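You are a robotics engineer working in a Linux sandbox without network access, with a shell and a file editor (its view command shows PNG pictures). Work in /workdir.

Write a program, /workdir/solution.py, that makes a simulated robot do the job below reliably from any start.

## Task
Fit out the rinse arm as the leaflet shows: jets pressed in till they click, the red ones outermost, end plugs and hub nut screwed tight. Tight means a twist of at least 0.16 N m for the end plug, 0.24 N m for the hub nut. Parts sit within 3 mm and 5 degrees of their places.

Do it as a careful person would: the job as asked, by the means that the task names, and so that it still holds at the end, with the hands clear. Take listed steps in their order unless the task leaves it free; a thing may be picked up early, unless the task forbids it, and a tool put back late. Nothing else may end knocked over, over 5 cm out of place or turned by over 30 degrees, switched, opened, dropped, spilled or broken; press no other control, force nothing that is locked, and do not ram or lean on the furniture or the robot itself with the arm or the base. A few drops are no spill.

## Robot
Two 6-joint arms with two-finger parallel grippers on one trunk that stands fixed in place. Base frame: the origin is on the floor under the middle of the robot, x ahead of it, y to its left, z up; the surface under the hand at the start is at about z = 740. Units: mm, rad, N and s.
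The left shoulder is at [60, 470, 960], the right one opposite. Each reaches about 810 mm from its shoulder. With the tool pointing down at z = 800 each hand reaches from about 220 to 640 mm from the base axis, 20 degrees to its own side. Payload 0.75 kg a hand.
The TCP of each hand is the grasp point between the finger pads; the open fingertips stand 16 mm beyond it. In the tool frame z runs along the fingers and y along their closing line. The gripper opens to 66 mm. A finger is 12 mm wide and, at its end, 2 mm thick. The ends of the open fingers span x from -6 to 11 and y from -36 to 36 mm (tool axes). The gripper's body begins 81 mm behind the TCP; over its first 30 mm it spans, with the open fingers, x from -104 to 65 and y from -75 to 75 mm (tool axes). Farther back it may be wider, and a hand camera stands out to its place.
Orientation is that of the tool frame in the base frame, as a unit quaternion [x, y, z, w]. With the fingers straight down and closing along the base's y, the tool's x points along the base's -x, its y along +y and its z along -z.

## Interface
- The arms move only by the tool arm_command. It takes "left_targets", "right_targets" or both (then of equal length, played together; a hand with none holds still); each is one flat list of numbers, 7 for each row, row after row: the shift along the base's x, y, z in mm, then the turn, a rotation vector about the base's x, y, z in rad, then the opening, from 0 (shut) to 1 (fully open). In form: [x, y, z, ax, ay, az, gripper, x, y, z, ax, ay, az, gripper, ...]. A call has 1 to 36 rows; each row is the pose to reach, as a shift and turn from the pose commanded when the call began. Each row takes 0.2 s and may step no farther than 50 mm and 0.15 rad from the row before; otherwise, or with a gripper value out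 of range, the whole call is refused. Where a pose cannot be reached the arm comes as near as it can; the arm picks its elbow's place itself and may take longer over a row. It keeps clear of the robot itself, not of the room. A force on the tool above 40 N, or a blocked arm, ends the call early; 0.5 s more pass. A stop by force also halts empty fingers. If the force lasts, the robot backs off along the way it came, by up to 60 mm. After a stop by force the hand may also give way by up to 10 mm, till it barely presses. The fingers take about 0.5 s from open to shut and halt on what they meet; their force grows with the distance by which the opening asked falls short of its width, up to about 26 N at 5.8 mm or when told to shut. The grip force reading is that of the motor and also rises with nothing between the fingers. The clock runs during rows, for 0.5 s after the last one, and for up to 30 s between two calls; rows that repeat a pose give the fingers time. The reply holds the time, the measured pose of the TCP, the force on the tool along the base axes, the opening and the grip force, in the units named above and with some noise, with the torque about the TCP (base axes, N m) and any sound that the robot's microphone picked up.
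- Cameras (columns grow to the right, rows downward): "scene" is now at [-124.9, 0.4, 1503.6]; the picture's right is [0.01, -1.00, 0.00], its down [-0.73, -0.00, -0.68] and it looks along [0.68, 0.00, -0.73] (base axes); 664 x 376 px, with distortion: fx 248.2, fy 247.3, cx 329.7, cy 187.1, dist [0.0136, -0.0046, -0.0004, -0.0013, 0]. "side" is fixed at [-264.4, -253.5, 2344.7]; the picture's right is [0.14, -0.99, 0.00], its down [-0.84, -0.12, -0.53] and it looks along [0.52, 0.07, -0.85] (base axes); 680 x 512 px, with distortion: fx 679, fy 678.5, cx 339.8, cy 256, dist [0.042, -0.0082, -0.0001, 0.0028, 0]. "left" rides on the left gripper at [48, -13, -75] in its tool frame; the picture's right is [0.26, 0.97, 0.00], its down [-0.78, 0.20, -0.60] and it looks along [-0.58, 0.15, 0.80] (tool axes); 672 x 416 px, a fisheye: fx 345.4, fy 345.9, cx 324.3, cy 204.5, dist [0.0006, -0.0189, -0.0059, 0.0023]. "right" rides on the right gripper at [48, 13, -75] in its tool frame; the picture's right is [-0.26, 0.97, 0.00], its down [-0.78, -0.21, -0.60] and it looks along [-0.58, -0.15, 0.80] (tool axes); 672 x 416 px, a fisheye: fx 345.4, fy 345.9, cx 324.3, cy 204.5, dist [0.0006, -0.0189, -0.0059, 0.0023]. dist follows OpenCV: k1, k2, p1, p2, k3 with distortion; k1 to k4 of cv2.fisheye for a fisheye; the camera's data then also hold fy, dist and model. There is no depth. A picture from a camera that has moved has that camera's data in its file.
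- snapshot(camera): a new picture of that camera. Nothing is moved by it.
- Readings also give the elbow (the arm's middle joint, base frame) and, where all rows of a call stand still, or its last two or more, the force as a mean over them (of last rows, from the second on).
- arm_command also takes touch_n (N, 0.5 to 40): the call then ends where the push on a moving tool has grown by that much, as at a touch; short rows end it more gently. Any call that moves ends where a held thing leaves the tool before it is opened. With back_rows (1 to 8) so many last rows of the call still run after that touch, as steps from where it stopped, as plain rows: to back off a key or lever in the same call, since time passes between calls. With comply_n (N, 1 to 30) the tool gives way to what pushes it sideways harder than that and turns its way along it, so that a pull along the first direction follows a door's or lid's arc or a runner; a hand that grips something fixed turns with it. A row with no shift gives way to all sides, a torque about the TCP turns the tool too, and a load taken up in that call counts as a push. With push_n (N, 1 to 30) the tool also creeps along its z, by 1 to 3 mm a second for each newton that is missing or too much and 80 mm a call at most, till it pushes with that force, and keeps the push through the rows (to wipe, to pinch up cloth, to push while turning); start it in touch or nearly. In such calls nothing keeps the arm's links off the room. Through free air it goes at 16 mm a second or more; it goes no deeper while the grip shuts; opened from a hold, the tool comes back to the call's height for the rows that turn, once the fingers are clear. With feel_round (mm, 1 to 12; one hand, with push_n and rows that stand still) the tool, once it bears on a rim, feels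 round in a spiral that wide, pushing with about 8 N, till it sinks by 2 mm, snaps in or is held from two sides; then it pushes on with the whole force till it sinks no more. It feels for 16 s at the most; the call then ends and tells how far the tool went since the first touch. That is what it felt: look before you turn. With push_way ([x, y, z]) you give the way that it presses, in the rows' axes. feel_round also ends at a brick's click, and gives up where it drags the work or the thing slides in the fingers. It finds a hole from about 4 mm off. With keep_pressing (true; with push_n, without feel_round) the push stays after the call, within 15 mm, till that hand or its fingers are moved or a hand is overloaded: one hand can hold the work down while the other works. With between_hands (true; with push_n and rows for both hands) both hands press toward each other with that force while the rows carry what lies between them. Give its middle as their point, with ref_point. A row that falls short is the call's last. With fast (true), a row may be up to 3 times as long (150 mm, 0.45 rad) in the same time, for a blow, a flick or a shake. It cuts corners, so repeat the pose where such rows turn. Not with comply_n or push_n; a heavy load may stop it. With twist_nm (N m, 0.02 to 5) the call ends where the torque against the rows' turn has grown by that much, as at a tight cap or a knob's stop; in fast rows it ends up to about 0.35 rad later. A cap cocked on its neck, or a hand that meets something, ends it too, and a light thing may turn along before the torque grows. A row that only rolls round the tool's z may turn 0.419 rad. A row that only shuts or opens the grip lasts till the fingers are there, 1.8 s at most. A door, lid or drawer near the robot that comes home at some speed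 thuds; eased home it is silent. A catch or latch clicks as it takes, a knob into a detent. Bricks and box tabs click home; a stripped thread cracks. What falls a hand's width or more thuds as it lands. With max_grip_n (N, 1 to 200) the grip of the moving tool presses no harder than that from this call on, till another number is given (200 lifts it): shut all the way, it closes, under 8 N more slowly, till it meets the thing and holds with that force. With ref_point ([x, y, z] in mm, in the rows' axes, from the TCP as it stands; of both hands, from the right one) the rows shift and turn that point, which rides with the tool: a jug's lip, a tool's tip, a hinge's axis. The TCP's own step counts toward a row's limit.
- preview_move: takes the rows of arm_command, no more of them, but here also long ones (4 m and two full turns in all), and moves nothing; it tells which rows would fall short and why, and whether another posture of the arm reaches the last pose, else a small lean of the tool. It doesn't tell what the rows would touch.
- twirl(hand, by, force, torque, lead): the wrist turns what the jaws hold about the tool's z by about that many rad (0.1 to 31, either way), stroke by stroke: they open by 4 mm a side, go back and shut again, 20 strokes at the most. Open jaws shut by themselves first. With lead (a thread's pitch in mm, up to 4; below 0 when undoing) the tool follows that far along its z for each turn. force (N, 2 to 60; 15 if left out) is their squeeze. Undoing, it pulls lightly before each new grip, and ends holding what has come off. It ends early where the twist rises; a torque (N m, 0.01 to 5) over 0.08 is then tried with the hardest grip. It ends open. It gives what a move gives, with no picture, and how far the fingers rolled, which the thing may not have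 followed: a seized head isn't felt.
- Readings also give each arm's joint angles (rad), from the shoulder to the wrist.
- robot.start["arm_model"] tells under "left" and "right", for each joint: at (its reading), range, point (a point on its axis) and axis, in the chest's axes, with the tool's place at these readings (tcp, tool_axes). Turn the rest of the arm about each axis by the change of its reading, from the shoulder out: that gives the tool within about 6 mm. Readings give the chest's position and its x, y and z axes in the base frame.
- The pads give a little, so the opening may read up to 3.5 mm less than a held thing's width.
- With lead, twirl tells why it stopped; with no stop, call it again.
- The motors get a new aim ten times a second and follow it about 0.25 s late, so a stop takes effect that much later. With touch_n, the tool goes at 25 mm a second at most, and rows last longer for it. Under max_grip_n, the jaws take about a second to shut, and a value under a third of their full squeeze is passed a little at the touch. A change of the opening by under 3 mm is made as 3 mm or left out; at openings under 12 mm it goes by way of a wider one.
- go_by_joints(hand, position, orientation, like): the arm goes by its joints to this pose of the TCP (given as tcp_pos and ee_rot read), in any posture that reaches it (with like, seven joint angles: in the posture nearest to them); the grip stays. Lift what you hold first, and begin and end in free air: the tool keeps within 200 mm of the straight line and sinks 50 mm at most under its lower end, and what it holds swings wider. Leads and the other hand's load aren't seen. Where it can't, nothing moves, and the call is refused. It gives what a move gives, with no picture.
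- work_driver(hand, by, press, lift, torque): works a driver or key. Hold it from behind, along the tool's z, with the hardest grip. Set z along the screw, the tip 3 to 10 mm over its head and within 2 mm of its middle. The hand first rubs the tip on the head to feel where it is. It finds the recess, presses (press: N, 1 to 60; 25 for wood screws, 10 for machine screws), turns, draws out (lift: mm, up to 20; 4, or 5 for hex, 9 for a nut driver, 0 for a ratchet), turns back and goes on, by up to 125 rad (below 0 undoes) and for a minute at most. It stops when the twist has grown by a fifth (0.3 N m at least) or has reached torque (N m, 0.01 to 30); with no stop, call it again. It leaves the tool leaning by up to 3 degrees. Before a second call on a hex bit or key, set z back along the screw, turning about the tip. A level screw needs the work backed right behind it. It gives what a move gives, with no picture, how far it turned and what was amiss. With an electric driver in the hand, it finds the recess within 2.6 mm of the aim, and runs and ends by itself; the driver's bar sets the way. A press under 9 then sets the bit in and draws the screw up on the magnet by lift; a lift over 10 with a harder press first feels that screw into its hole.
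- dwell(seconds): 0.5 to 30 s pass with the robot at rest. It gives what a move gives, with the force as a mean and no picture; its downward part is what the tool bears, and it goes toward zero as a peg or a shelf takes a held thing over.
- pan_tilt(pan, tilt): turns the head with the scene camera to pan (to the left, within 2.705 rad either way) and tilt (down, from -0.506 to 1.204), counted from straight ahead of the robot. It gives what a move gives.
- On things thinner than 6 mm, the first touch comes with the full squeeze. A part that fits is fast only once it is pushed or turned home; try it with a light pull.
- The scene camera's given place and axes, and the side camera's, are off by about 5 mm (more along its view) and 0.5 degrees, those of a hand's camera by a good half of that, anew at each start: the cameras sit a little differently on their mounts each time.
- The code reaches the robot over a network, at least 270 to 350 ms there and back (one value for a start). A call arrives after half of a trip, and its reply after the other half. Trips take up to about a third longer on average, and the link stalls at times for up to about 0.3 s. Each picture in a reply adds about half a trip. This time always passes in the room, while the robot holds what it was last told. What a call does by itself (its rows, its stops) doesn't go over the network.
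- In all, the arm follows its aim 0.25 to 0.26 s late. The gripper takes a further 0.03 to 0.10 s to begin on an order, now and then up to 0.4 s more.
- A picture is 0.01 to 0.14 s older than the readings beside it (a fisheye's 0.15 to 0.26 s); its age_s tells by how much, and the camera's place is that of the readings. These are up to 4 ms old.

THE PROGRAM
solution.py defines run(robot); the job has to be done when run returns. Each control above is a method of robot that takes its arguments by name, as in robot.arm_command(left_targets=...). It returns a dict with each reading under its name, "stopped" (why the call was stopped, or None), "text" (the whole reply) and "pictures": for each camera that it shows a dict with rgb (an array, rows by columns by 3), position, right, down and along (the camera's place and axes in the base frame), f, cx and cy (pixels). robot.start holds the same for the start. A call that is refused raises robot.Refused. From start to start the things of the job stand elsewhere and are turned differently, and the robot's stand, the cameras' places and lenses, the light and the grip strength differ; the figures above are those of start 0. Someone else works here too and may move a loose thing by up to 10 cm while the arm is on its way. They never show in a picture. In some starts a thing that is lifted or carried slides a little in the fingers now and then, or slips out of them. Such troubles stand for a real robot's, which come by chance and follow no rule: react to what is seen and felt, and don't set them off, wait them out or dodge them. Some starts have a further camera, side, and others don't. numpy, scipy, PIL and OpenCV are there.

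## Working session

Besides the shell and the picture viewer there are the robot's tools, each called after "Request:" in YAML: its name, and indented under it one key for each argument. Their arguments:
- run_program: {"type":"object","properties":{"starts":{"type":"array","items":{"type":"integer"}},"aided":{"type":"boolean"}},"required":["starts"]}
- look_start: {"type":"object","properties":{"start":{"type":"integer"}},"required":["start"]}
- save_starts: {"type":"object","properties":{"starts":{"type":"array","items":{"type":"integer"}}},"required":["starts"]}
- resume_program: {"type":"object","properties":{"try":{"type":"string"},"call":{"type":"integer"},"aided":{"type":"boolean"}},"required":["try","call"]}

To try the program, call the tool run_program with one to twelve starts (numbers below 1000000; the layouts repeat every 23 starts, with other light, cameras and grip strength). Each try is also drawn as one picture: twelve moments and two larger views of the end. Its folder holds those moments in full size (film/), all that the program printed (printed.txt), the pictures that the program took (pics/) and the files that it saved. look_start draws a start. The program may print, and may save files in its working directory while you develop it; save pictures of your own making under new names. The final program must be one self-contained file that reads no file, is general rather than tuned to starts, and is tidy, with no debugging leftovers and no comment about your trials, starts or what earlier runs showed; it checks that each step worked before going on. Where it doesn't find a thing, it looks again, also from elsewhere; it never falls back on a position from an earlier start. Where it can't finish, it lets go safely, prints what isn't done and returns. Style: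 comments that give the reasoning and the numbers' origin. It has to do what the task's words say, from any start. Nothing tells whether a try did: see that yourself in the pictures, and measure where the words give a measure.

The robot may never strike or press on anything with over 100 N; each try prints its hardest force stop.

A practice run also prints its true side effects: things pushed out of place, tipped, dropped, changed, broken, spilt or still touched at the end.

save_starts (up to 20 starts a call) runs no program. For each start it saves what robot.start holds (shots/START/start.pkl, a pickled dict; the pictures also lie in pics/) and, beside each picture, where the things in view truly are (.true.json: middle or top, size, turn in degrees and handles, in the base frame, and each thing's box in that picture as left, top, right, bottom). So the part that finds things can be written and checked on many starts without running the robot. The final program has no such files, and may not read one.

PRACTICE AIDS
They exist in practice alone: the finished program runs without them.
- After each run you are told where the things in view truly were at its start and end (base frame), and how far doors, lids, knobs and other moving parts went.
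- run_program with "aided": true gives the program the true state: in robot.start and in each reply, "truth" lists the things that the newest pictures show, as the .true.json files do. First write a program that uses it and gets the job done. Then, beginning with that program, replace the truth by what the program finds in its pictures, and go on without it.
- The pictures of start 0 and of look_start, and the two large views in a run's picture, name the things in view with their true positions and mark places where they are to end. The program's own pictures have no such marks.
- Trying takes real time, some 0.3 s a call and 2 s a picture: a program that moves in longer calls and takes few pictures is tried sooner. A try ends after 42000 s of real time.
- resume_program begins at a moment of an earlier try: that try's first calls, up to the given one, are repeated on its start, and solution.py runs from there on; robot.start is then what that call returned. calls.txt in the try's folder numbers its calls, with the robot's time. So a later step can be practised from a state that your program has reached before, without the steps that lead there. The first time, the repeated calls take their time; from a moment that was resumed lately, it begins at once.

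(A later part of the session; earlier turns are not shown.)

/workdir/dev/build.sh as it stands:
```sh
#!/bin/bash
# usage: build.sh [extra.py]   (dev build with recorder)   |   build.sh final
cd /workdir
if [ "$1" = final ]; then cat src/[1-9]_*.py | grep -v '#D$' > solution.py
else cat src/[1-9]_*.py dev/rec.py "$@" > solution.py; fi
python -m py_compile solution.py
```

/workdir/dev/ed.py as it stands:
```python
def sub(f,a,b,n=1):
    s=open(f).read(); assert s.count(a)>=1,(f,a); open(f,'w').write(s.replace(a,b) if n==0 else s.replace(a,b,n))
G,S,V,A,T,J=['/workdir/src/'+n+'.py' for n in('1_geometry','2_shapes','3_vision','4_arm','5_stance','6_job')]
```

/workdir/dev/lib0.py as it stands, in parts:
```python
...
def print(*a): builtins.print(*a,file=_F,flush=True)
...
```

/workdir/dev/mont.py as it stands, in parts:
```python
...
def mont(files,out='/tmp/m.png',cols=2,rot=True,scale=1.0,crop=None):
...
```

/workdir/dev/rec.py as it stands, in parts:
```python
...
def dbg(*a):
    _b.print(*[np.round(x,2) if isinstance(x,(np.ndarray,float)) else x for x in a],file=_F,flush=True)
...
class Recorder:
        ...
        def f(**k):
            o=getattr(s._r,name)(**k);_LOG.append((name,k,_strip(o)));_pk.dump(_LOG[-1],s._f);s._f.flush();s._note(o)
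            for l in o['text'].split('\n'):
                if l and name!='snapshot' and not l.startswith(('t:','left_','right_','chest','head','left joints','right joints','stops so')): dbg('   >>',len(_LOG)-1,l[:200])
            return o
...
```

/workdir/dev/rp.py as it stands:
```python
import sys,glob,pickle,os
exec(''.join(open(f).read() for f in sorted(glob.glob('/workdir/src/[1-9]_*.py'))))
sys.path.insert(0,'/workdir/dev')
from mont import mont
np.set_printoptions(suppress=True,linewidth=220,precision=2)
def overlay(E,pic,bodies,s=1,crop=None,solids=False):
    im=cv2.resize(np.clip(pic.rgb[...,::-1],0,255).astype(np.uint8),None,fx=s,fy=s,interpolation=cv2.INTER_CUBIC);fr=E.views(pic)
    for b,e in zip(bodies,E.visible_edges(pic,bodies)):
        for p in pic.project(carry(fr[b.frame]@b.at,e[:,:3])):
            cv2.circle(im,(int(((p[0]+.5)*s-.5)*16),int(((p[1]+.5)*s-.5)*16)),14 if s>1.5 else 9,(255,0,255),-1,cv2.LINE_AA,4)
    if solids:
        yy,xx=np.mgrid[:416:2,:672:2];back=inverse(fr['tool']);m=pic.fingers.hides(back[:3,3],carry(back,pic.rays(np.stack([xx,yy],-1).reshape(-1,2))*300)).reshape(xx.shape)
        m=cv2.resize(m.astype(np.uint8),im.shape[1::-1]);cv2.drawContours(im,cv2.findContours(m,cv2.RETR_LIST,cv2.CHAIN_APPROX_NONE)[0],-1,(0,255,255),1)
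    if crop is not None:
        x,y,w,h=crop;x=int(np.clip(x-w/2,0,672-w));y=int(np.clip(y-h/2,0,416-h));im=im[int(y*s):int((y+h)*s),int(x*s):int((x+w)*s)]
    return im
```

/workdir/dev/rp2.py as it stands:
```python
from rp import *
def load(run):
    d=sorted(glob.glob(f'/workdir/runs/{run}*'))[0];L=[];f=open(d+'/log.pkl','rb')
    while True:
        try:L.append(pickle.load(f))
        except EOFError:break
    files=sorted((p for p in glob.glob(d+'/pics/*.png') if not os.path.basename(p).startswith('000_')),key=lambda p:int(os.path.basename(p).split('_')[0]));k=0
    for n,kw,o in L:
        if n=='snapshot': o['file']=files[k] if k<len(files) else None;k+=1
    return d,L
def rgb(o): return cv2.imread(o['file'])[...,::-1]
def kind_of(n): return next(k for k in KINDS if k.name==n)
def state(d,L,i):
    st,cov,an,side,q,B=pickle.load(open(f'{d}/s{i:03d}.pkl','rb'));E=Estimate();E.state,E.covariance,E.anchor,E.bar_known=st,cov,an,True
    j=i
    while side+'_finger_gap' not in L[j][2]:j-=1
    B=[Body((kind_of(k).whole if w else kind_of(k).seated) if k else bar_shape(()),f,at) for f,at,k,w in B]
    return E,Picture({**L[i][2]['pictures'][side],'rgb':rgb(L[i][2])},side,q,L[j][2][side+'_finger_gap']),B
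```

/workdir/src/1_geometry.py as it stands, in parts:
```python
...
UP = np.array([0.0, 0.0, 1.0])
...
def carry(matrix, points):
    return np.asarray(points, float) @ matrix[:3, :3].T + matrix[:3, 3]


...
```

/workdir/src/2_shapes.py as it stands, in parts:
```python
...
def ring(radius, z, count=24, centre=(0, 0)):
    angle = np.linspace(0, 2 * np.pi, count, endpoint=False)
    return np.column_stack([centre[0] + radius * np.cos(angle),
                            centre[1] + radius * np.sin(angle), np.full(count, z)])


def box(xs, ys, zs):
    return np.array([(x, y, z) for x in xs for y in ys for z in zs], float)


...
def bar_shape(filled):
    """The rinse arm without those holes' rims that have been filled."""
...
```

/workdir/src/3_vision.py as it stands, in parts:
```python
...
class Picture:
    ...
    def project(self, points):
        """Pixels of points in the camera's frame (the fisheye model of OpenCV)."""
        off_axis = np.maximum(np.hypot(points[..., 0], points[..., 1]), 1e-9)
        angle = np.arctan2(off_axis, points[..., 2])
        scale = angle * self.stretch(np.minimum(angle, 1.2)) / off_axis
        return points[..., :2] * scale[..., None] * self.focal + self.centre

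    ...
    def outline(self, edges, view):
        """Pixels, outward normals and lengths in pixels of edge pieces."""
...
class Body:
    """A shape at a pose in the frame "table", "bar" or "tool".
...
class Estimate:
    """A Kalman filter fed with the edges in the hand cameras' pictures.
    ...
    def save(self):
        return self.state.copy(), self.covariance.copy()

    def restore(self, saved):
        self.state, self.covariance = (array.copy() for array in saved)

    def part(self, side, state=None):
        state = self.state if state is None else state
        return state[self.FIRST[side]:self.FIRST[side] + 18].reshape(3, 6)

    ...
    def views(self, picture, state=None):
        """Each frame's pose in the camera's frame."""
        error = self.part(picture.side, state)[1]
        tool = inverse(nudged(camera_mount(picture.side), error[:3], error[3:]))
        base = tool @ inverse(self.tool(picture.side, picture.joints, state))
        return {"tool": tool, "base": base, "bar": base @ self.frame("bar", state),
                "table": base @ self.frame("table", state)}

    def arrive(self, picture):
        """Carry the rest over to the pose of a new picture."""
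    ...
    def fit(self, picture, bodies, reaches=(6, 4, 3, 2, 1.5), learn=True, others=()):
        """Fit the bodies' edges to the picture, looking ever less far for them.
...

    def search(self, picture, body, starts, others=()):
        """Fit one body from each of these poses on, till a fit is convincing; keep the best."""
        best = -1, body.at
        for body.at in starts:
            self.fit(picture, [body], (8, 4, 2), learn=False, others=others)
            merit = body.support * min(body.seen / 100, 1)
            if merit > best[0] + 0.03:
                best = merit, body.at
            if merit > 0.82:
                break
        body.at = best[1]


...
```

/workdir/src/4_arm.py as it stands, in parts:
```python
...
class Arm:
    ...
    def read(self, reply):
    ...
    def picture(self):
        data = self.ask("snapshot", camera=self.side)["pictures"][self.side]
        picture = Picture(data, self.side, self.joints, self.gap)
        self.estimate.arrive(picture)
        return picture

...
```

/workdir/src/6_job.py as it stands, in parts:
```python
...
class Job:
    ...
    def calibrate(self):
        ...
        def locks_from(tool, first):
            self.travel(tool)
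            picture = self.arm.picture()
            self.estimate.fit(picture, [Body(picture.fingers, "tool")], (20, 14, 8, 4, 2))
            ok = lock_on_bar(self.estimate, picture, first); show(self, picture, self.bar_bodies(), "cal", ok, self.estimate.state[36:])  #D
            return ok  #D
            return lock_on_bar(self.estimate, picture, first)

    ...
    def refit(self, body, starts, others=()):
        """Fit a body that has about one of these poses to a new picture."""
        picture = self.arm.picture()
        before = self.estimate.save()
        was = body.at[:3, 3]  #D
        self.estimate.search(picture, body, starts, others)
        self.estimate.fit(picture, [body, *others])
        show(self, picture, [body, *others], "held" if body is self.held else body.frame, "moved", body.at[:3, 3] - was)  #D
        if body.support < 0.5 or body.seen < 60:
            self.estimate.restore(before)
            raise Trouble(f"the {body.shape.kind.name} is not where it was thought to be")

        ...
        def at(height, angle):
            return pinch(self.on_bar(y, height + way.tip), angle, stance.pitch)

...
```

View /tmp/m.png

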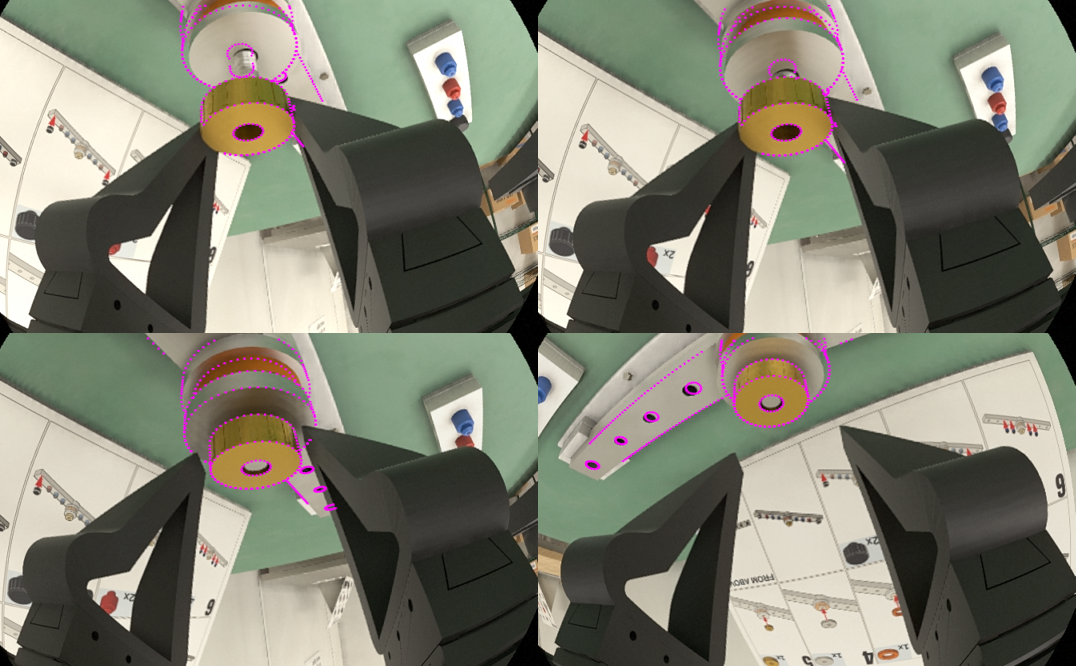

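```bash
cd /workdir/dev; cat > e21.py <<'E'
from ed import *
sub(V,'''    def search(self, picture, body, starts, others=()):''','''    def find_fingers(self, picture):
        """Set the camera's place on its mount to where the fingers' black outline fits best.

        Their hollows have edges too, on which a fit from afar may lock.
        """
        edges, view = picture.fingers.fixed_edges, self.views(picture)["tool"]
        normals = picture.outline(edges, view)[1]
        shifts = box(*[np.arange(-10, 10.1, 1)] * 3)
        pixels = picture.project(carry(view, edges[:, :3] - shifts[:, None]))
        black = np.float32(1 / (1 + np.exp((picture.colours[..., 2] + 0.7) / 0.12)))
        inner, outer = (cv2.remap(black, np.float32(pixels + away * normals), None, cv2.INTER_LINEAR)
                        for away in (-3, 3))
        contrast = (inner - outer).mean(1)
        self.part(picture.side)[1, :3] += shifts[contrast.argmax()]
        return contrast.max()

    def search(self, picture, body, starts, others=()):''')
E
python e21.py; cat > t23.py <<'E'
from rp2 import *
import re,time
for run in sorted(glob.glob('/workdir/runs/0[23][0-9]_*')):
    n=os.path.basename(run)
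    if n<'030' or n[:3] in('032','033','034') or not os.path.exists(run+'/log.pkl'): continue
    cal=[int(x) for x in re.findall(r'^(\d+) cal',open(run+'/log.txt').read(),re.M)]
    d,L=load(n+'');line=n[-12:];R={}
    for i in cal:
        E0,pic,B=state(d,L,i);E=Estimate();E.arrive(pic);t=time.time();c=E.find_fingers(pic);t=time.time()-t;s=E.part(pic.side)[1,:3].copy()
        b=Body(pic.fingers,'tool');E.fit(pic,[b],(6,4,2));R.setdefault(pic.side,[]).append((c,b.support,*E.part(pic.side)[1],*s));R[pic.side+'e']=E0.part(pic.side)[1]
    for s in('right','left'):
        a=np.array(R[s]);line+=f" | {s[0]} c{a[:,0].min():.2f} s{a[:,1].min():.2f} d{np.round(a[0,2:5]-R[s+'e'][:3],1)} spread{np.ptp(a[:,2:5],axis=0).max():.1f} grid{np.abs(a[:,8:]-a[:,2:5]).max():.1f}"
    print(line)
print(t)
E
python t23.py
```

```text
030_start2 | r c0.86 s0.95 d[-0.   0.2  0. ] spread0.2 grid1.1 | l c0.86 s1.00 d[-0.1  0.2 -0.2] spread0.0 grid1.2
030_start3 | r c0.88 s1.00 d[ 0.  0. -0.] spread0.2 grid1.8 | l c0.81 s0.99 d[0.1 0.  0.1] spread0.1 grid1.7
030_start5 | r c0.80 s0.97 d[-0.2  0.1 -0.1] spread0.2 grid1.6 | l c0.85 s1.00 d[ 0.1  0.1 -0. ] spread0.1 grid0.4
030_start6 | r c0.85 s0.99 d[0. 0. 0.] spread0.1 grid1.3 | l c0.88 s0.94 d[ 0. -0.  0.] spread0.1 grid1.9
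031_start10 | r c0.81 s0.95 d[ 0.2 -0.1  0.1] spread0.1 grid1.4 | l c0.49 s0.87 d[-2.1  3.4  7.5] spread0.1 grid1.4
031_start11 | r c0.86 s0.99 d[-0.   0.3  0.1] spread0.2 grid1.2 | l c0.87 s0.97 d[ 0.1 -0.   0.1] spread0.1 grid1.6
031_start12 | r c0.88 s1.00 d[-0.1  0.  -0.1] spread0.1 grid1.4 | l c0.83 s1.00 d[0.1 0.  0.1] spread0.1 grid2.2
031_start13 | r c0.84 s0.93 d[-0.   0.3  0. ] spread0.1 grid1.3 | l c0.91 s1.00 d[-0.  -0.1  0. ] spread0.1 grid1.7
031_start14 | r c0.75 s0.89 d[-0.1 -0.  -0.2] spread0.2 grid2.1 | l c0.80 s0.97 d[-0.   0.1 -0.1] spread0.1 grid0.9
031_start7 | r c0.75 s0.97 d[ 0.  -0.  -0.1] spread0.1 grid1.4 | l c0.80 s0.97 d[ 0. -0.  0.] spread0.1 grid0.6
031_start8 | r c0.84 s0.96 d[-0.  -0.  -0.1] spread0.2 grid1.7 | l c0.90 s1.00 d[-0.1  0.1 -0.1] spread0.1 grid1.3
031_start9 | r c0.80 s0.94 d[ 0.  -0.1 -0. ] spread0.1 grid1.0 | l c0.88 s0.97 d[0.1 0.2 0. ] spread0.1 grid1.4
035_start115 | r c0.82 s0.96 d[-0.1 -0.2 -0.1] spread0.2 grid1.8 | l c0.87 s1.00 d[ 0.1  0.2 -0. ] spread0.1 grid1.6
035_start116 | r c0.87 s1.00 d[-0.   0.2  0. ] spread0.2 grid1.8 | l c0.88 s0.95 d[ 0.  0. -0.] spread0.1 grid1.4
035_start117 | r c0.90 s0.97 d[-0.   0.1 -0. ] spread0.2 grid1.1 | l c0.92 s1.00 d[-0.   0.1 -0. ] spread0.1 grid0.2
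035_start118 | r c0.85 s1.00 d[-0.   0.2 -0. ] spread0.2 grid1.7 | l c0.81 s1.00 d[-0.   0.1 -0.1] spread0.1 grid1.7
035_start119 | r c0.83 s0.96 d[ 1.8  4.1 -7. ] spread0.1 grid1.5 | l c0.84 s1.00 d[0.1 0.1 0. ] spread0.2 grid1.5
035_start120 | r c0.86 s0.97 d[-0.   0.1 -0. ] spread0.2 grid0.9 | l c0.85 s0.97 d[-0.2  0.  -0.2] spread0.1 grid0.4
035_start121 | r c0.88 s0.99 d[-0.   0.1 -0.1] spread0.1 grid1.7 | l c0.89 s1.00 d[-0.1 -0.1 -0. ] spread0.1 grid1.6
035_start122 | r c0.76 s0.98 d[0.1 0.2 0.1] spread0.2 grid1.4 | l c0.85 s0.94 d[-0. -0.  0.] spread0.1 grid0.1
0.04916977882385254
```

```bash
cd /workdir/dev; cat > t24.py <<'E'
from rp2 import *
out=[]
for run,i in(('031_start10',16),('031_start14',7)):
    d,L=load(run);E0,pic,B=state(d,L,i);E=Estimate();E.arrive(pic);c=E.find_fingers(pic);print(c,E.part(pic.side)[1],E0.part(pic.side)[1])
    out.append(overlay(E,pic,[Body(pic.fingers,'tool')]));g=np.clip((pic.colours[...,2]+2)*100,0,255).astype(np.uint8);out.append(cv2.applyColorMap(g,cv2.COLORMAP_JET))
mont(out,cols=2,rot=False)
E
python t24.py
```

```text
0.5620279 [-2.  1.  4.  0.  0.  0.] [ 0.96 -1.78 -3.78  0.   -0.    0.  ]
0.7535526 [-7. -2.  5.  0.  0.  0.] [-6.51 -1.63  3.71  0.   -0.    0.  ]
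```

View /tmp/m.png

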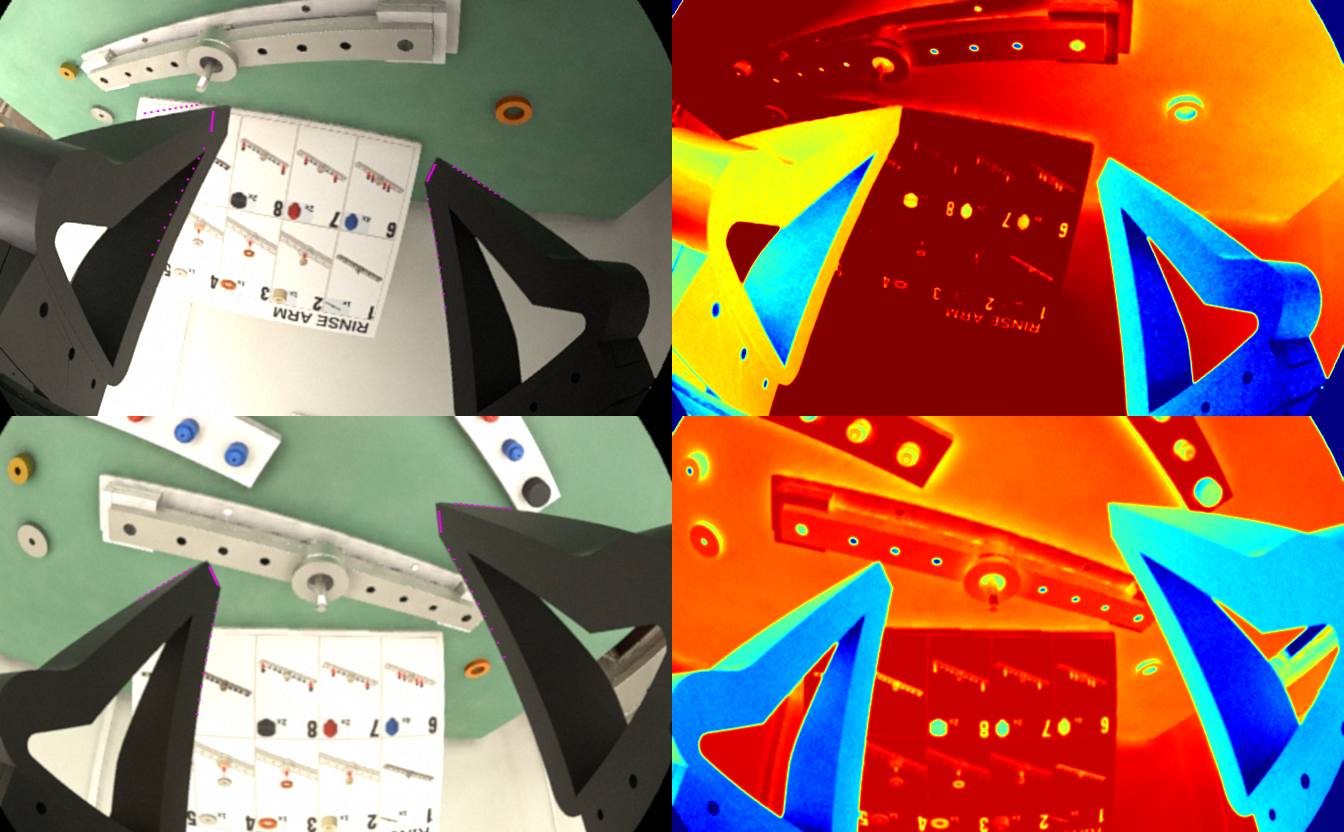

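```bash
cd /workdir/dev; cat > t25.py <<'E'
from rp2 import *
import re,time
res={}
shifts = box(*[np.arange(-10, 10.1, 1)] * 3)
for run in sorted(glob.glob('/workdir/runs/0[23][0-9]_*')):
    n=os.path.basename(run)
    if n<'029' or n[:3] in('032','033','034') or not os.path.exists(run+'/log.pkl'): continue
    cal=[int(x) for x in re.findall(r'^(\d+) cal',open(run+'/log.txt').read(),re.M)]
    d,L=load(n+'')
    for i in cal:
        E0,pic,B=state(d,L,i);E=Estimate();E.arrive(pic);true=state(d,L,cal[-1])[0].part(pic.side)[1,:3]
        if '119' in n and pic.side=='right': true=true+(1.8,4.1,-7)
        edges, view = pic.fingers.fixed_edges, E.views(pic)["tool"];normals = pic.outline(edges, view)[1]
        pixels = pic.project(carry(view, edges[:, :3] - shifts[:, None]));far=np.linalg.norm(shifts-true,axis=1)>3.5
        for name,img,f in(('lin.5',np.exp(pic.colours[...,2]),lambda x:np.clip(x,-.5,.5)),('lin.35',np.exp(pic.colours[...,2]),lambda x:np.clip(x,-.35,.35)),('tanh.5',np.exp(pic.colours[...,2]),lambda x:np.tanh(x/.5)),('log',pic.colours[...,2],lambda x:np.tanh(x/.5))):
          for w in(2,3):
            inner,outer=(cv2.remap(np.float32(img), np.float32(pixels + away * normals), None, cv2.INTER_LINEAR) for away in (-w,w))
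            c=f(outer-inner).mean(1);res.setdefault((name,w),[]).append((c[far].max()/c[~far].max(),np.linalg.norm(shifts[c.argmax()]-true),c.max(),n,i))
for k,v in res.items():
    a=np.array([x[:3] for x in v]);print(k,len(a),np.percentile(a[:,0],[50,95,100]),np.percentile(a[:,1],[50,95,100]),np.percentile(a[:,2],[0,50]),max(v)[3:])
E
python t25.py
```

```text
('lin.5', 2) 154 [0.68 0.76 0.83] [0.74 1.39 2.27] [0.41 0.48] ('031_start8', 11)
('lin.5', 3) 154 [0.76 0.86 0.91] [0.78 1.76 2.27] [0.45 0.49] ('035_start118', 16)
('lin.35', 2) 154 [0.69 0.77 0.83] [0.74 1.44 2.44] [0.31 0.35] ('031_start8', 11)
('lin.35', 3) 154 [0.82 0.93 0.99] [0.92 2.11 2.72] [0.33 0.35] ('035_start118', 16)
('tanh.5', 2) 154 [0.68 0.75 0.83] [0.73 1.38 1.61] [0.69 0.82] ('035_start116', 16)
('tanh.5', 3) 154 [0.74 0.83 0.9 ] [0.74 1.41 1.76] [0.79 0.87] ('031_start13', 9)
('log', 2) 154 [0.69 0.77 0.81] [0.73 1.39 1.91] [0.84 0.93] ('031_start11', 20)
('log', 3) 154 [0.8  0.86 0.94] [0.74 1.41 1.91] [0.89 0.96] ('031_start13', 11)
```

```bash
cd /workdir/dev; cat > e21.py <<'E'
from ed import *
s=open(V).read();a=s.index('    def find_fingers');b=s.index('    def search(')
s=s[:a]+'''    def fit_fingers(self, picture):
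        """Learn the camera's place on its mount from the fingers' outline.

        Their hollows have edges too, on which a fit from afar may lock.  So the first
        fit begins at that shift, of all up to 10 mm, at which all edges are dark inside.
        """
        sideways = self.FIRST[picture.side] + 7
        if self.covariance[sideways, sideways] > 1:
            edges, view = picture.fingers.fixed_edges, self.views(picture)["tool"]
            normals = picture.outline(edges, view)[1]
            shifts = box(*[np.arange(-10, 11)] * 3)
            pixels = picture.project(carry(view, edges[:, :3] - shifts[:, None]))
            inner, outer = (cv2.remap(picture.colours, np.float32(pixels + away * normals), None,
                                      cv2.INTER_LINEAR)[..., 2] for away in (-2, 2))
            self.part(picture.side)[1, :3] += shifts[np.tanh(2 * (outer - inner)).sum(1).argmax()]
        self.fit(picture, [Body(picture.fingers, "tool")], (6, 4, 2))

'''+s[b:];open(V,'w').write(s)
sub(J,'''self.estimate.fit(picture, [Body(picture.fingers, "tool")], (20, 14, 8, 4, 2))''','self.estimate.fit_fingers(picture)')
sub(J,'push=28','push=24',0)
E
python e21.py; cat > t23.py <<'E'
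from rp2 import *
import re,time
W=[]
for run in sorted(glob.glob('/workdir/runs/0[23][0-9]_*')):
    n=os.path.basename(run)
    if n<'030' or n[:3] in('032','033','034') or not os.path.exists(run+'/log.pkl'): continue
    cal=[int(x) for x in re.findall(r'^(\d+) cal',open(run+'/log.txt').read(),re.M)]
    d,L=load(n+'')
    for i in cal:
        E0,pic,B=state(d,L,i);E=Estimate();E.arrive(pic);E.fit_fingers(pic);true=state(d,L,cal[-1])[0].part(pic.side)[1,:3];k=E.FIRST[pic.side]+7
        W.append((np.abs(E.part(pic.side)[1,:3]-true).max().round(2),n,i,E.covariance[k,k].round(2)))
print(sorted(W)[-7:])
E
python t23.py
cat > t26.py <<'E'
# is the rinse arm's lock ever lost in good runs?
from rp2 import *
import re
def tot(B): return sum(b.support*b.seen for b in B)/max(sum(b.seen for b in B),1)
for run in sorted(glob.glob('/workdir/runs/03[015]_*')):
    n=os.path.basename(run);t=open(run+'/log.txt').read();d,L=load(n);line=n
    for s in t.split('=== STEP ')[1:]:
        if 'hub nut' not in s[:10]: continue
        for i in [int(x) for x in re.findall(r'^(\d+) held .*sup \S+ \S+/',s,re.M)][:2]:
            E,pic,B=state(d,L,i);S=E.save();k=E.FIRST[pic.side]+12;R=[]
            for sh in [0*UP,*ring(3.5,0,6)]:
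                E.restore(S);E.state[k:k+3]+=sh;E.covariance[range(k,k+3),range(k,k+3)]+=1;E.fit(pic,B[1:],others=B[:1]);R.append(tot(B[1:]))
            line+=f'  {i}: {R[0]:.2f} {max(R):.2f} ({sum(b.seen for b in B[1:]):.0f})'
    print(line)
E
python t26.py
```

```text
[(np.float64(0.36), '031_start13', 13, np.float64(0.11)), (np.float64(0.39), '031_start11', 11, np.float64(0.09)), (np.float64(0.41), '031_start11', 9, np.float64(0.09)), (np.float64(6.93), '035_start119', 11, np.float64(0.11)), (np.float64(6.95), '035_start119', 9, np.float64(0.11)), (np.float64(6.99), '035_start119', 7, np.float64(0.11)), (np.float64(7.08), '035_start119', 13, np.float64(0.11))]
030_start2  239: 0.68 0.69 (705)  250: 0.70 0.70 (943)
030_start3  207: 0.69 0.71 (823)  219: 0.69 0.69 (968)
030_start5  265: 0.75 0.76 (756)  274: 0.78 0.78 (1013)
030_start6  272: 0.79 0.79 (989)  282: 0.72 0.72 (1041)
031_start10  264: 0.81 0.81 (869)  274: 0.73 0.73 (985)
031_start11  222: 0.84 0.84 (766)  232: 0.78 0.78 (950)
031_start12  307: 0.78 0.78 (944)  315: 0.66 0.66 (1014)
031_start13  215: 0.73 0.73 (858)  226: 0.73 0.73 (986)
031_start14  244: 0.76 0.76 (649)  254: 0.82 0.82 (886)
031_start7  300: 0.74 0.74 (872)  311: 0.79 0.79 (985)
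031_start8  251: 0.66 0.66 (953)  260: 0.68 0.68 (1024)
031_start9  209: 0.72 0.72 (894)  218: 0.76 0.76 (1015)
035_start115  240: 0.82 0.82 (798)  252: 0.73 0.73 (957)
035_start116  377: 0.71 0.71 (1047)  386: 0.70 0.70 (1028)
035_start117  259: 0.64 0.65 (770)  266: 0.68 0.68 (973)
035_start118  220: 0.70 0.70 (931)  228: 0.65 0.65 (1019)
035_start119  259: 0.24 0.72 (914)  269: 0.27 0.58 (1044)  442: 0.27 0.72 (937)  454: 0.23 0.62 (1027)  638: 0.25 0.71 (974)  650: 0.37 0.60 (1001)  838: 0.27 0.70 (988)  846: 0.22 0.61 (1023)
035_start120  242: 0.81 0.81 (877)  254: 0.71 0.71 (1036)
035_start121  246: 0.77 0.77 (780)  255: 0.66 0.66 (1010)
035_start122  239: 0.70 0.73 (745)  249: 0.69 0.69 (936)
```

```bash
cd /workdir/dev; cat > t27.py <<'E'
from rp2 import *
import re,collections
def tot(B): return sum(b.support*b.seen for b in B)/max(sum(b.seen for b in B),1)
R=collections.defaultdict(list)
for run in sorted(glob.glob('/workdir/runs/035_*')):
    n=os.path.basename(run);t=open(run+'/log.txt').read();d,L=load(n)
    if '119' in n: continue
    for s in t.split('=== STEP ')[1:]:
        h=s.split('\n')[0].split(); name=h[1][:4] if h[1]!='jet' else 'jet'
        for i,w in re.findall(r'^(\d+) (held|bar) .*sup \S+ \S+/',s,re.M)[:8]:
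            E,pic,B=state(d,L,int(i))
            B[1]=Body(bar_shape([round(b.at[1,3]) for b in B[2:]]+([round(B[0].at[1,3]/5)*5 if abs(B[0].at[1,3])<150 else 187*np.sign(B[0].at[1,3])] if w=='bar' else [])),'bar')
            E.fit(pic,B[1:],(2,),others=B[:1]);R[name,w].append((round(tot(B[1:]),2),round(sum(b.seen for b in B[1:])),n[-3:],i))
for k,v in sorted(R.items()): print(k,len(v),np.percentile([x[0] for x in v],[5,50]),[tuple(map(str,x)) for x in sorted(v)[:2]])
E
time python t27.py
```

```text
('bush', 'bar') 16 [0.81 0.88] [('0.79', '1248', '118', '76'), ('0.82', '1115', '117', '127')]
('bush', 'held') 16 [0.83 0.89] [('0.83', '762', '120', '51'), ('0.83', '1226', '117', '91')]
('cove', 'bar') 7 [0.75 0.79] [('0.74', '922', '117', '242'), ('0.78', '843', '122', '220')]
('cove', 'held') 18 [0.64 0.74] [('0.61', '1451', '120', '220'), ('0.64', '1315', '121', '225')]
('jet', 'bar') 44 [0.72 0.81] [('0.68', '1723', '117', '604'), ('0.71', '1521', '122', '632')]
('jet', 'held') 92 [0.76 0.85] [('0.71', '879', '117', '745'), ('0.71', '1208', '122', '541')]
('nut', 'bar') 38 [0.66 0.73] [('0.65', '1064', '122', '277'), ('0.65', '1118', '121', '275')]
('nut', 'held') 18 [0.63 0.69] [('0.63', '1025', '118', '241'), ('0.63', '1029', '118', '256')]
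('plug', 'bar') 84 [0.79 0.94] [('0.77', '1018', '121', '939'), ('0.78', '997', '118', '962')]
('plug', 'held') 28 [0.84 0.96] [('0.82', '187', '122', '764'), ('0.84', '178', '118', '767')]
('seal', 'bar') 14 [0.83 0.86] [('0.83', '1037', '122', '168'), ('0.83', '1171', '118', '148')]
('seal', 'held') 20 [0.69 0.83] [('0.66', '1206', '117', '181'), ('0.69', '948', '122', '159')]
real	0m41.748s
user	0m41.182s
sys	0m0.591s
```

```bash
cd /workdir/dev; cat > e22.py <<'E'
from ed import *
sub(V,'''    def search(self, picture, body, starts, others=()):''','''    def regain(self, picture, bodies, others):
        """Shift the arm's rest if fixed bodies lie beyond a fit's reach of about 2 mm.

        A true fit is borne out along over 0.6 of the edges, a false one along under 0.4.
        """
        before = self.save()
        for shift in [0 * UP, *ring(3.5, 0, 6)]:
            self.part(picture.side)[2, :3] += shift
            self.fit(picture, bodies, (6, 3, 2), others=others)
            self.restore(before)
            if sum((body.support - 0.55) * body.seen for body in bodies) >= 0:
                self.part(picture.side)[2, :3] += shift
                if shift.any(): dbg("   >> REGAINED", shift)  #D
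                return
        dbg("   >> LOST", [(round(b.support, 2), round(b.seen)) for b in bodies if b.seen])  #D

    def search(self, picture, body, starts, others=()):''')
sub(J,'''        was = body.at[:3, 3]  #D
''','''        was = body.at[:3, 3]  #D
        if others:
            self.estimate.regain(picture, others, [body])
''')
E
python e22.py; cd ..; grep -l "held thing left" runs/*/log.txt runs/*/printed.txt runs/*/calls.txt 2>/dev/null; grep -h "held thing left" runs/*/log.txt | cut -c1-120 | head; grep -h -o "heard: [a-z ]*" runs/*/log.txt | sort | uniq -c
```

```text
runs/012_start0/log.txt
runs/014_start0/log.txt
runs/025_start0/log.txt
runs/029_start2/log.txt
runs/035_start119/log.txt
runs/025_start0/printed.txt
runs/029_start2/printed.txt
runs/035_start119/printed.txt
   >> 228 stopped in row 6 (right hand): the held thing left the tool; the commanded pose is now the measured one
   >> 22 stopped in row 7 (right hand): the held thing left the tool; the commanded pose is now the measured one
   >> 143 stopped in row 6 (right hand): the held thing left the tool; the commanded pose is now the measured one
!!! TROUBLE stopped in row 6 (right hand): the held thing left the tool; the commanded pose is now the measured one
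   >> 116 stopped in row 2 (left hand): the held thing left the tool; the commanded pose is now the measured one
!!! TROUBLE stopped in row 2 (left hand): the held thing left the tool; the commanded pose is now the measured one
   >> 156 stopped in row 2 (left hand): the held thing left the tool; the commanded pose is now the measured one
!!! TROUBLE stopped in row 2 (left hand): the held thing left the tool; the commanded pose is now the measured one
   >> 192 stopped in row 2 (left hand): the held thing left the tool; the commanded pose is now the measured one
!!! TROUBLE stopped in row 2 (left hand): the held thing left the tool; the commanded pose is now the measured one
    139 heard: snap
```

```bash
cd /workdir; dev/build.sh
```

```text
(no output)
```

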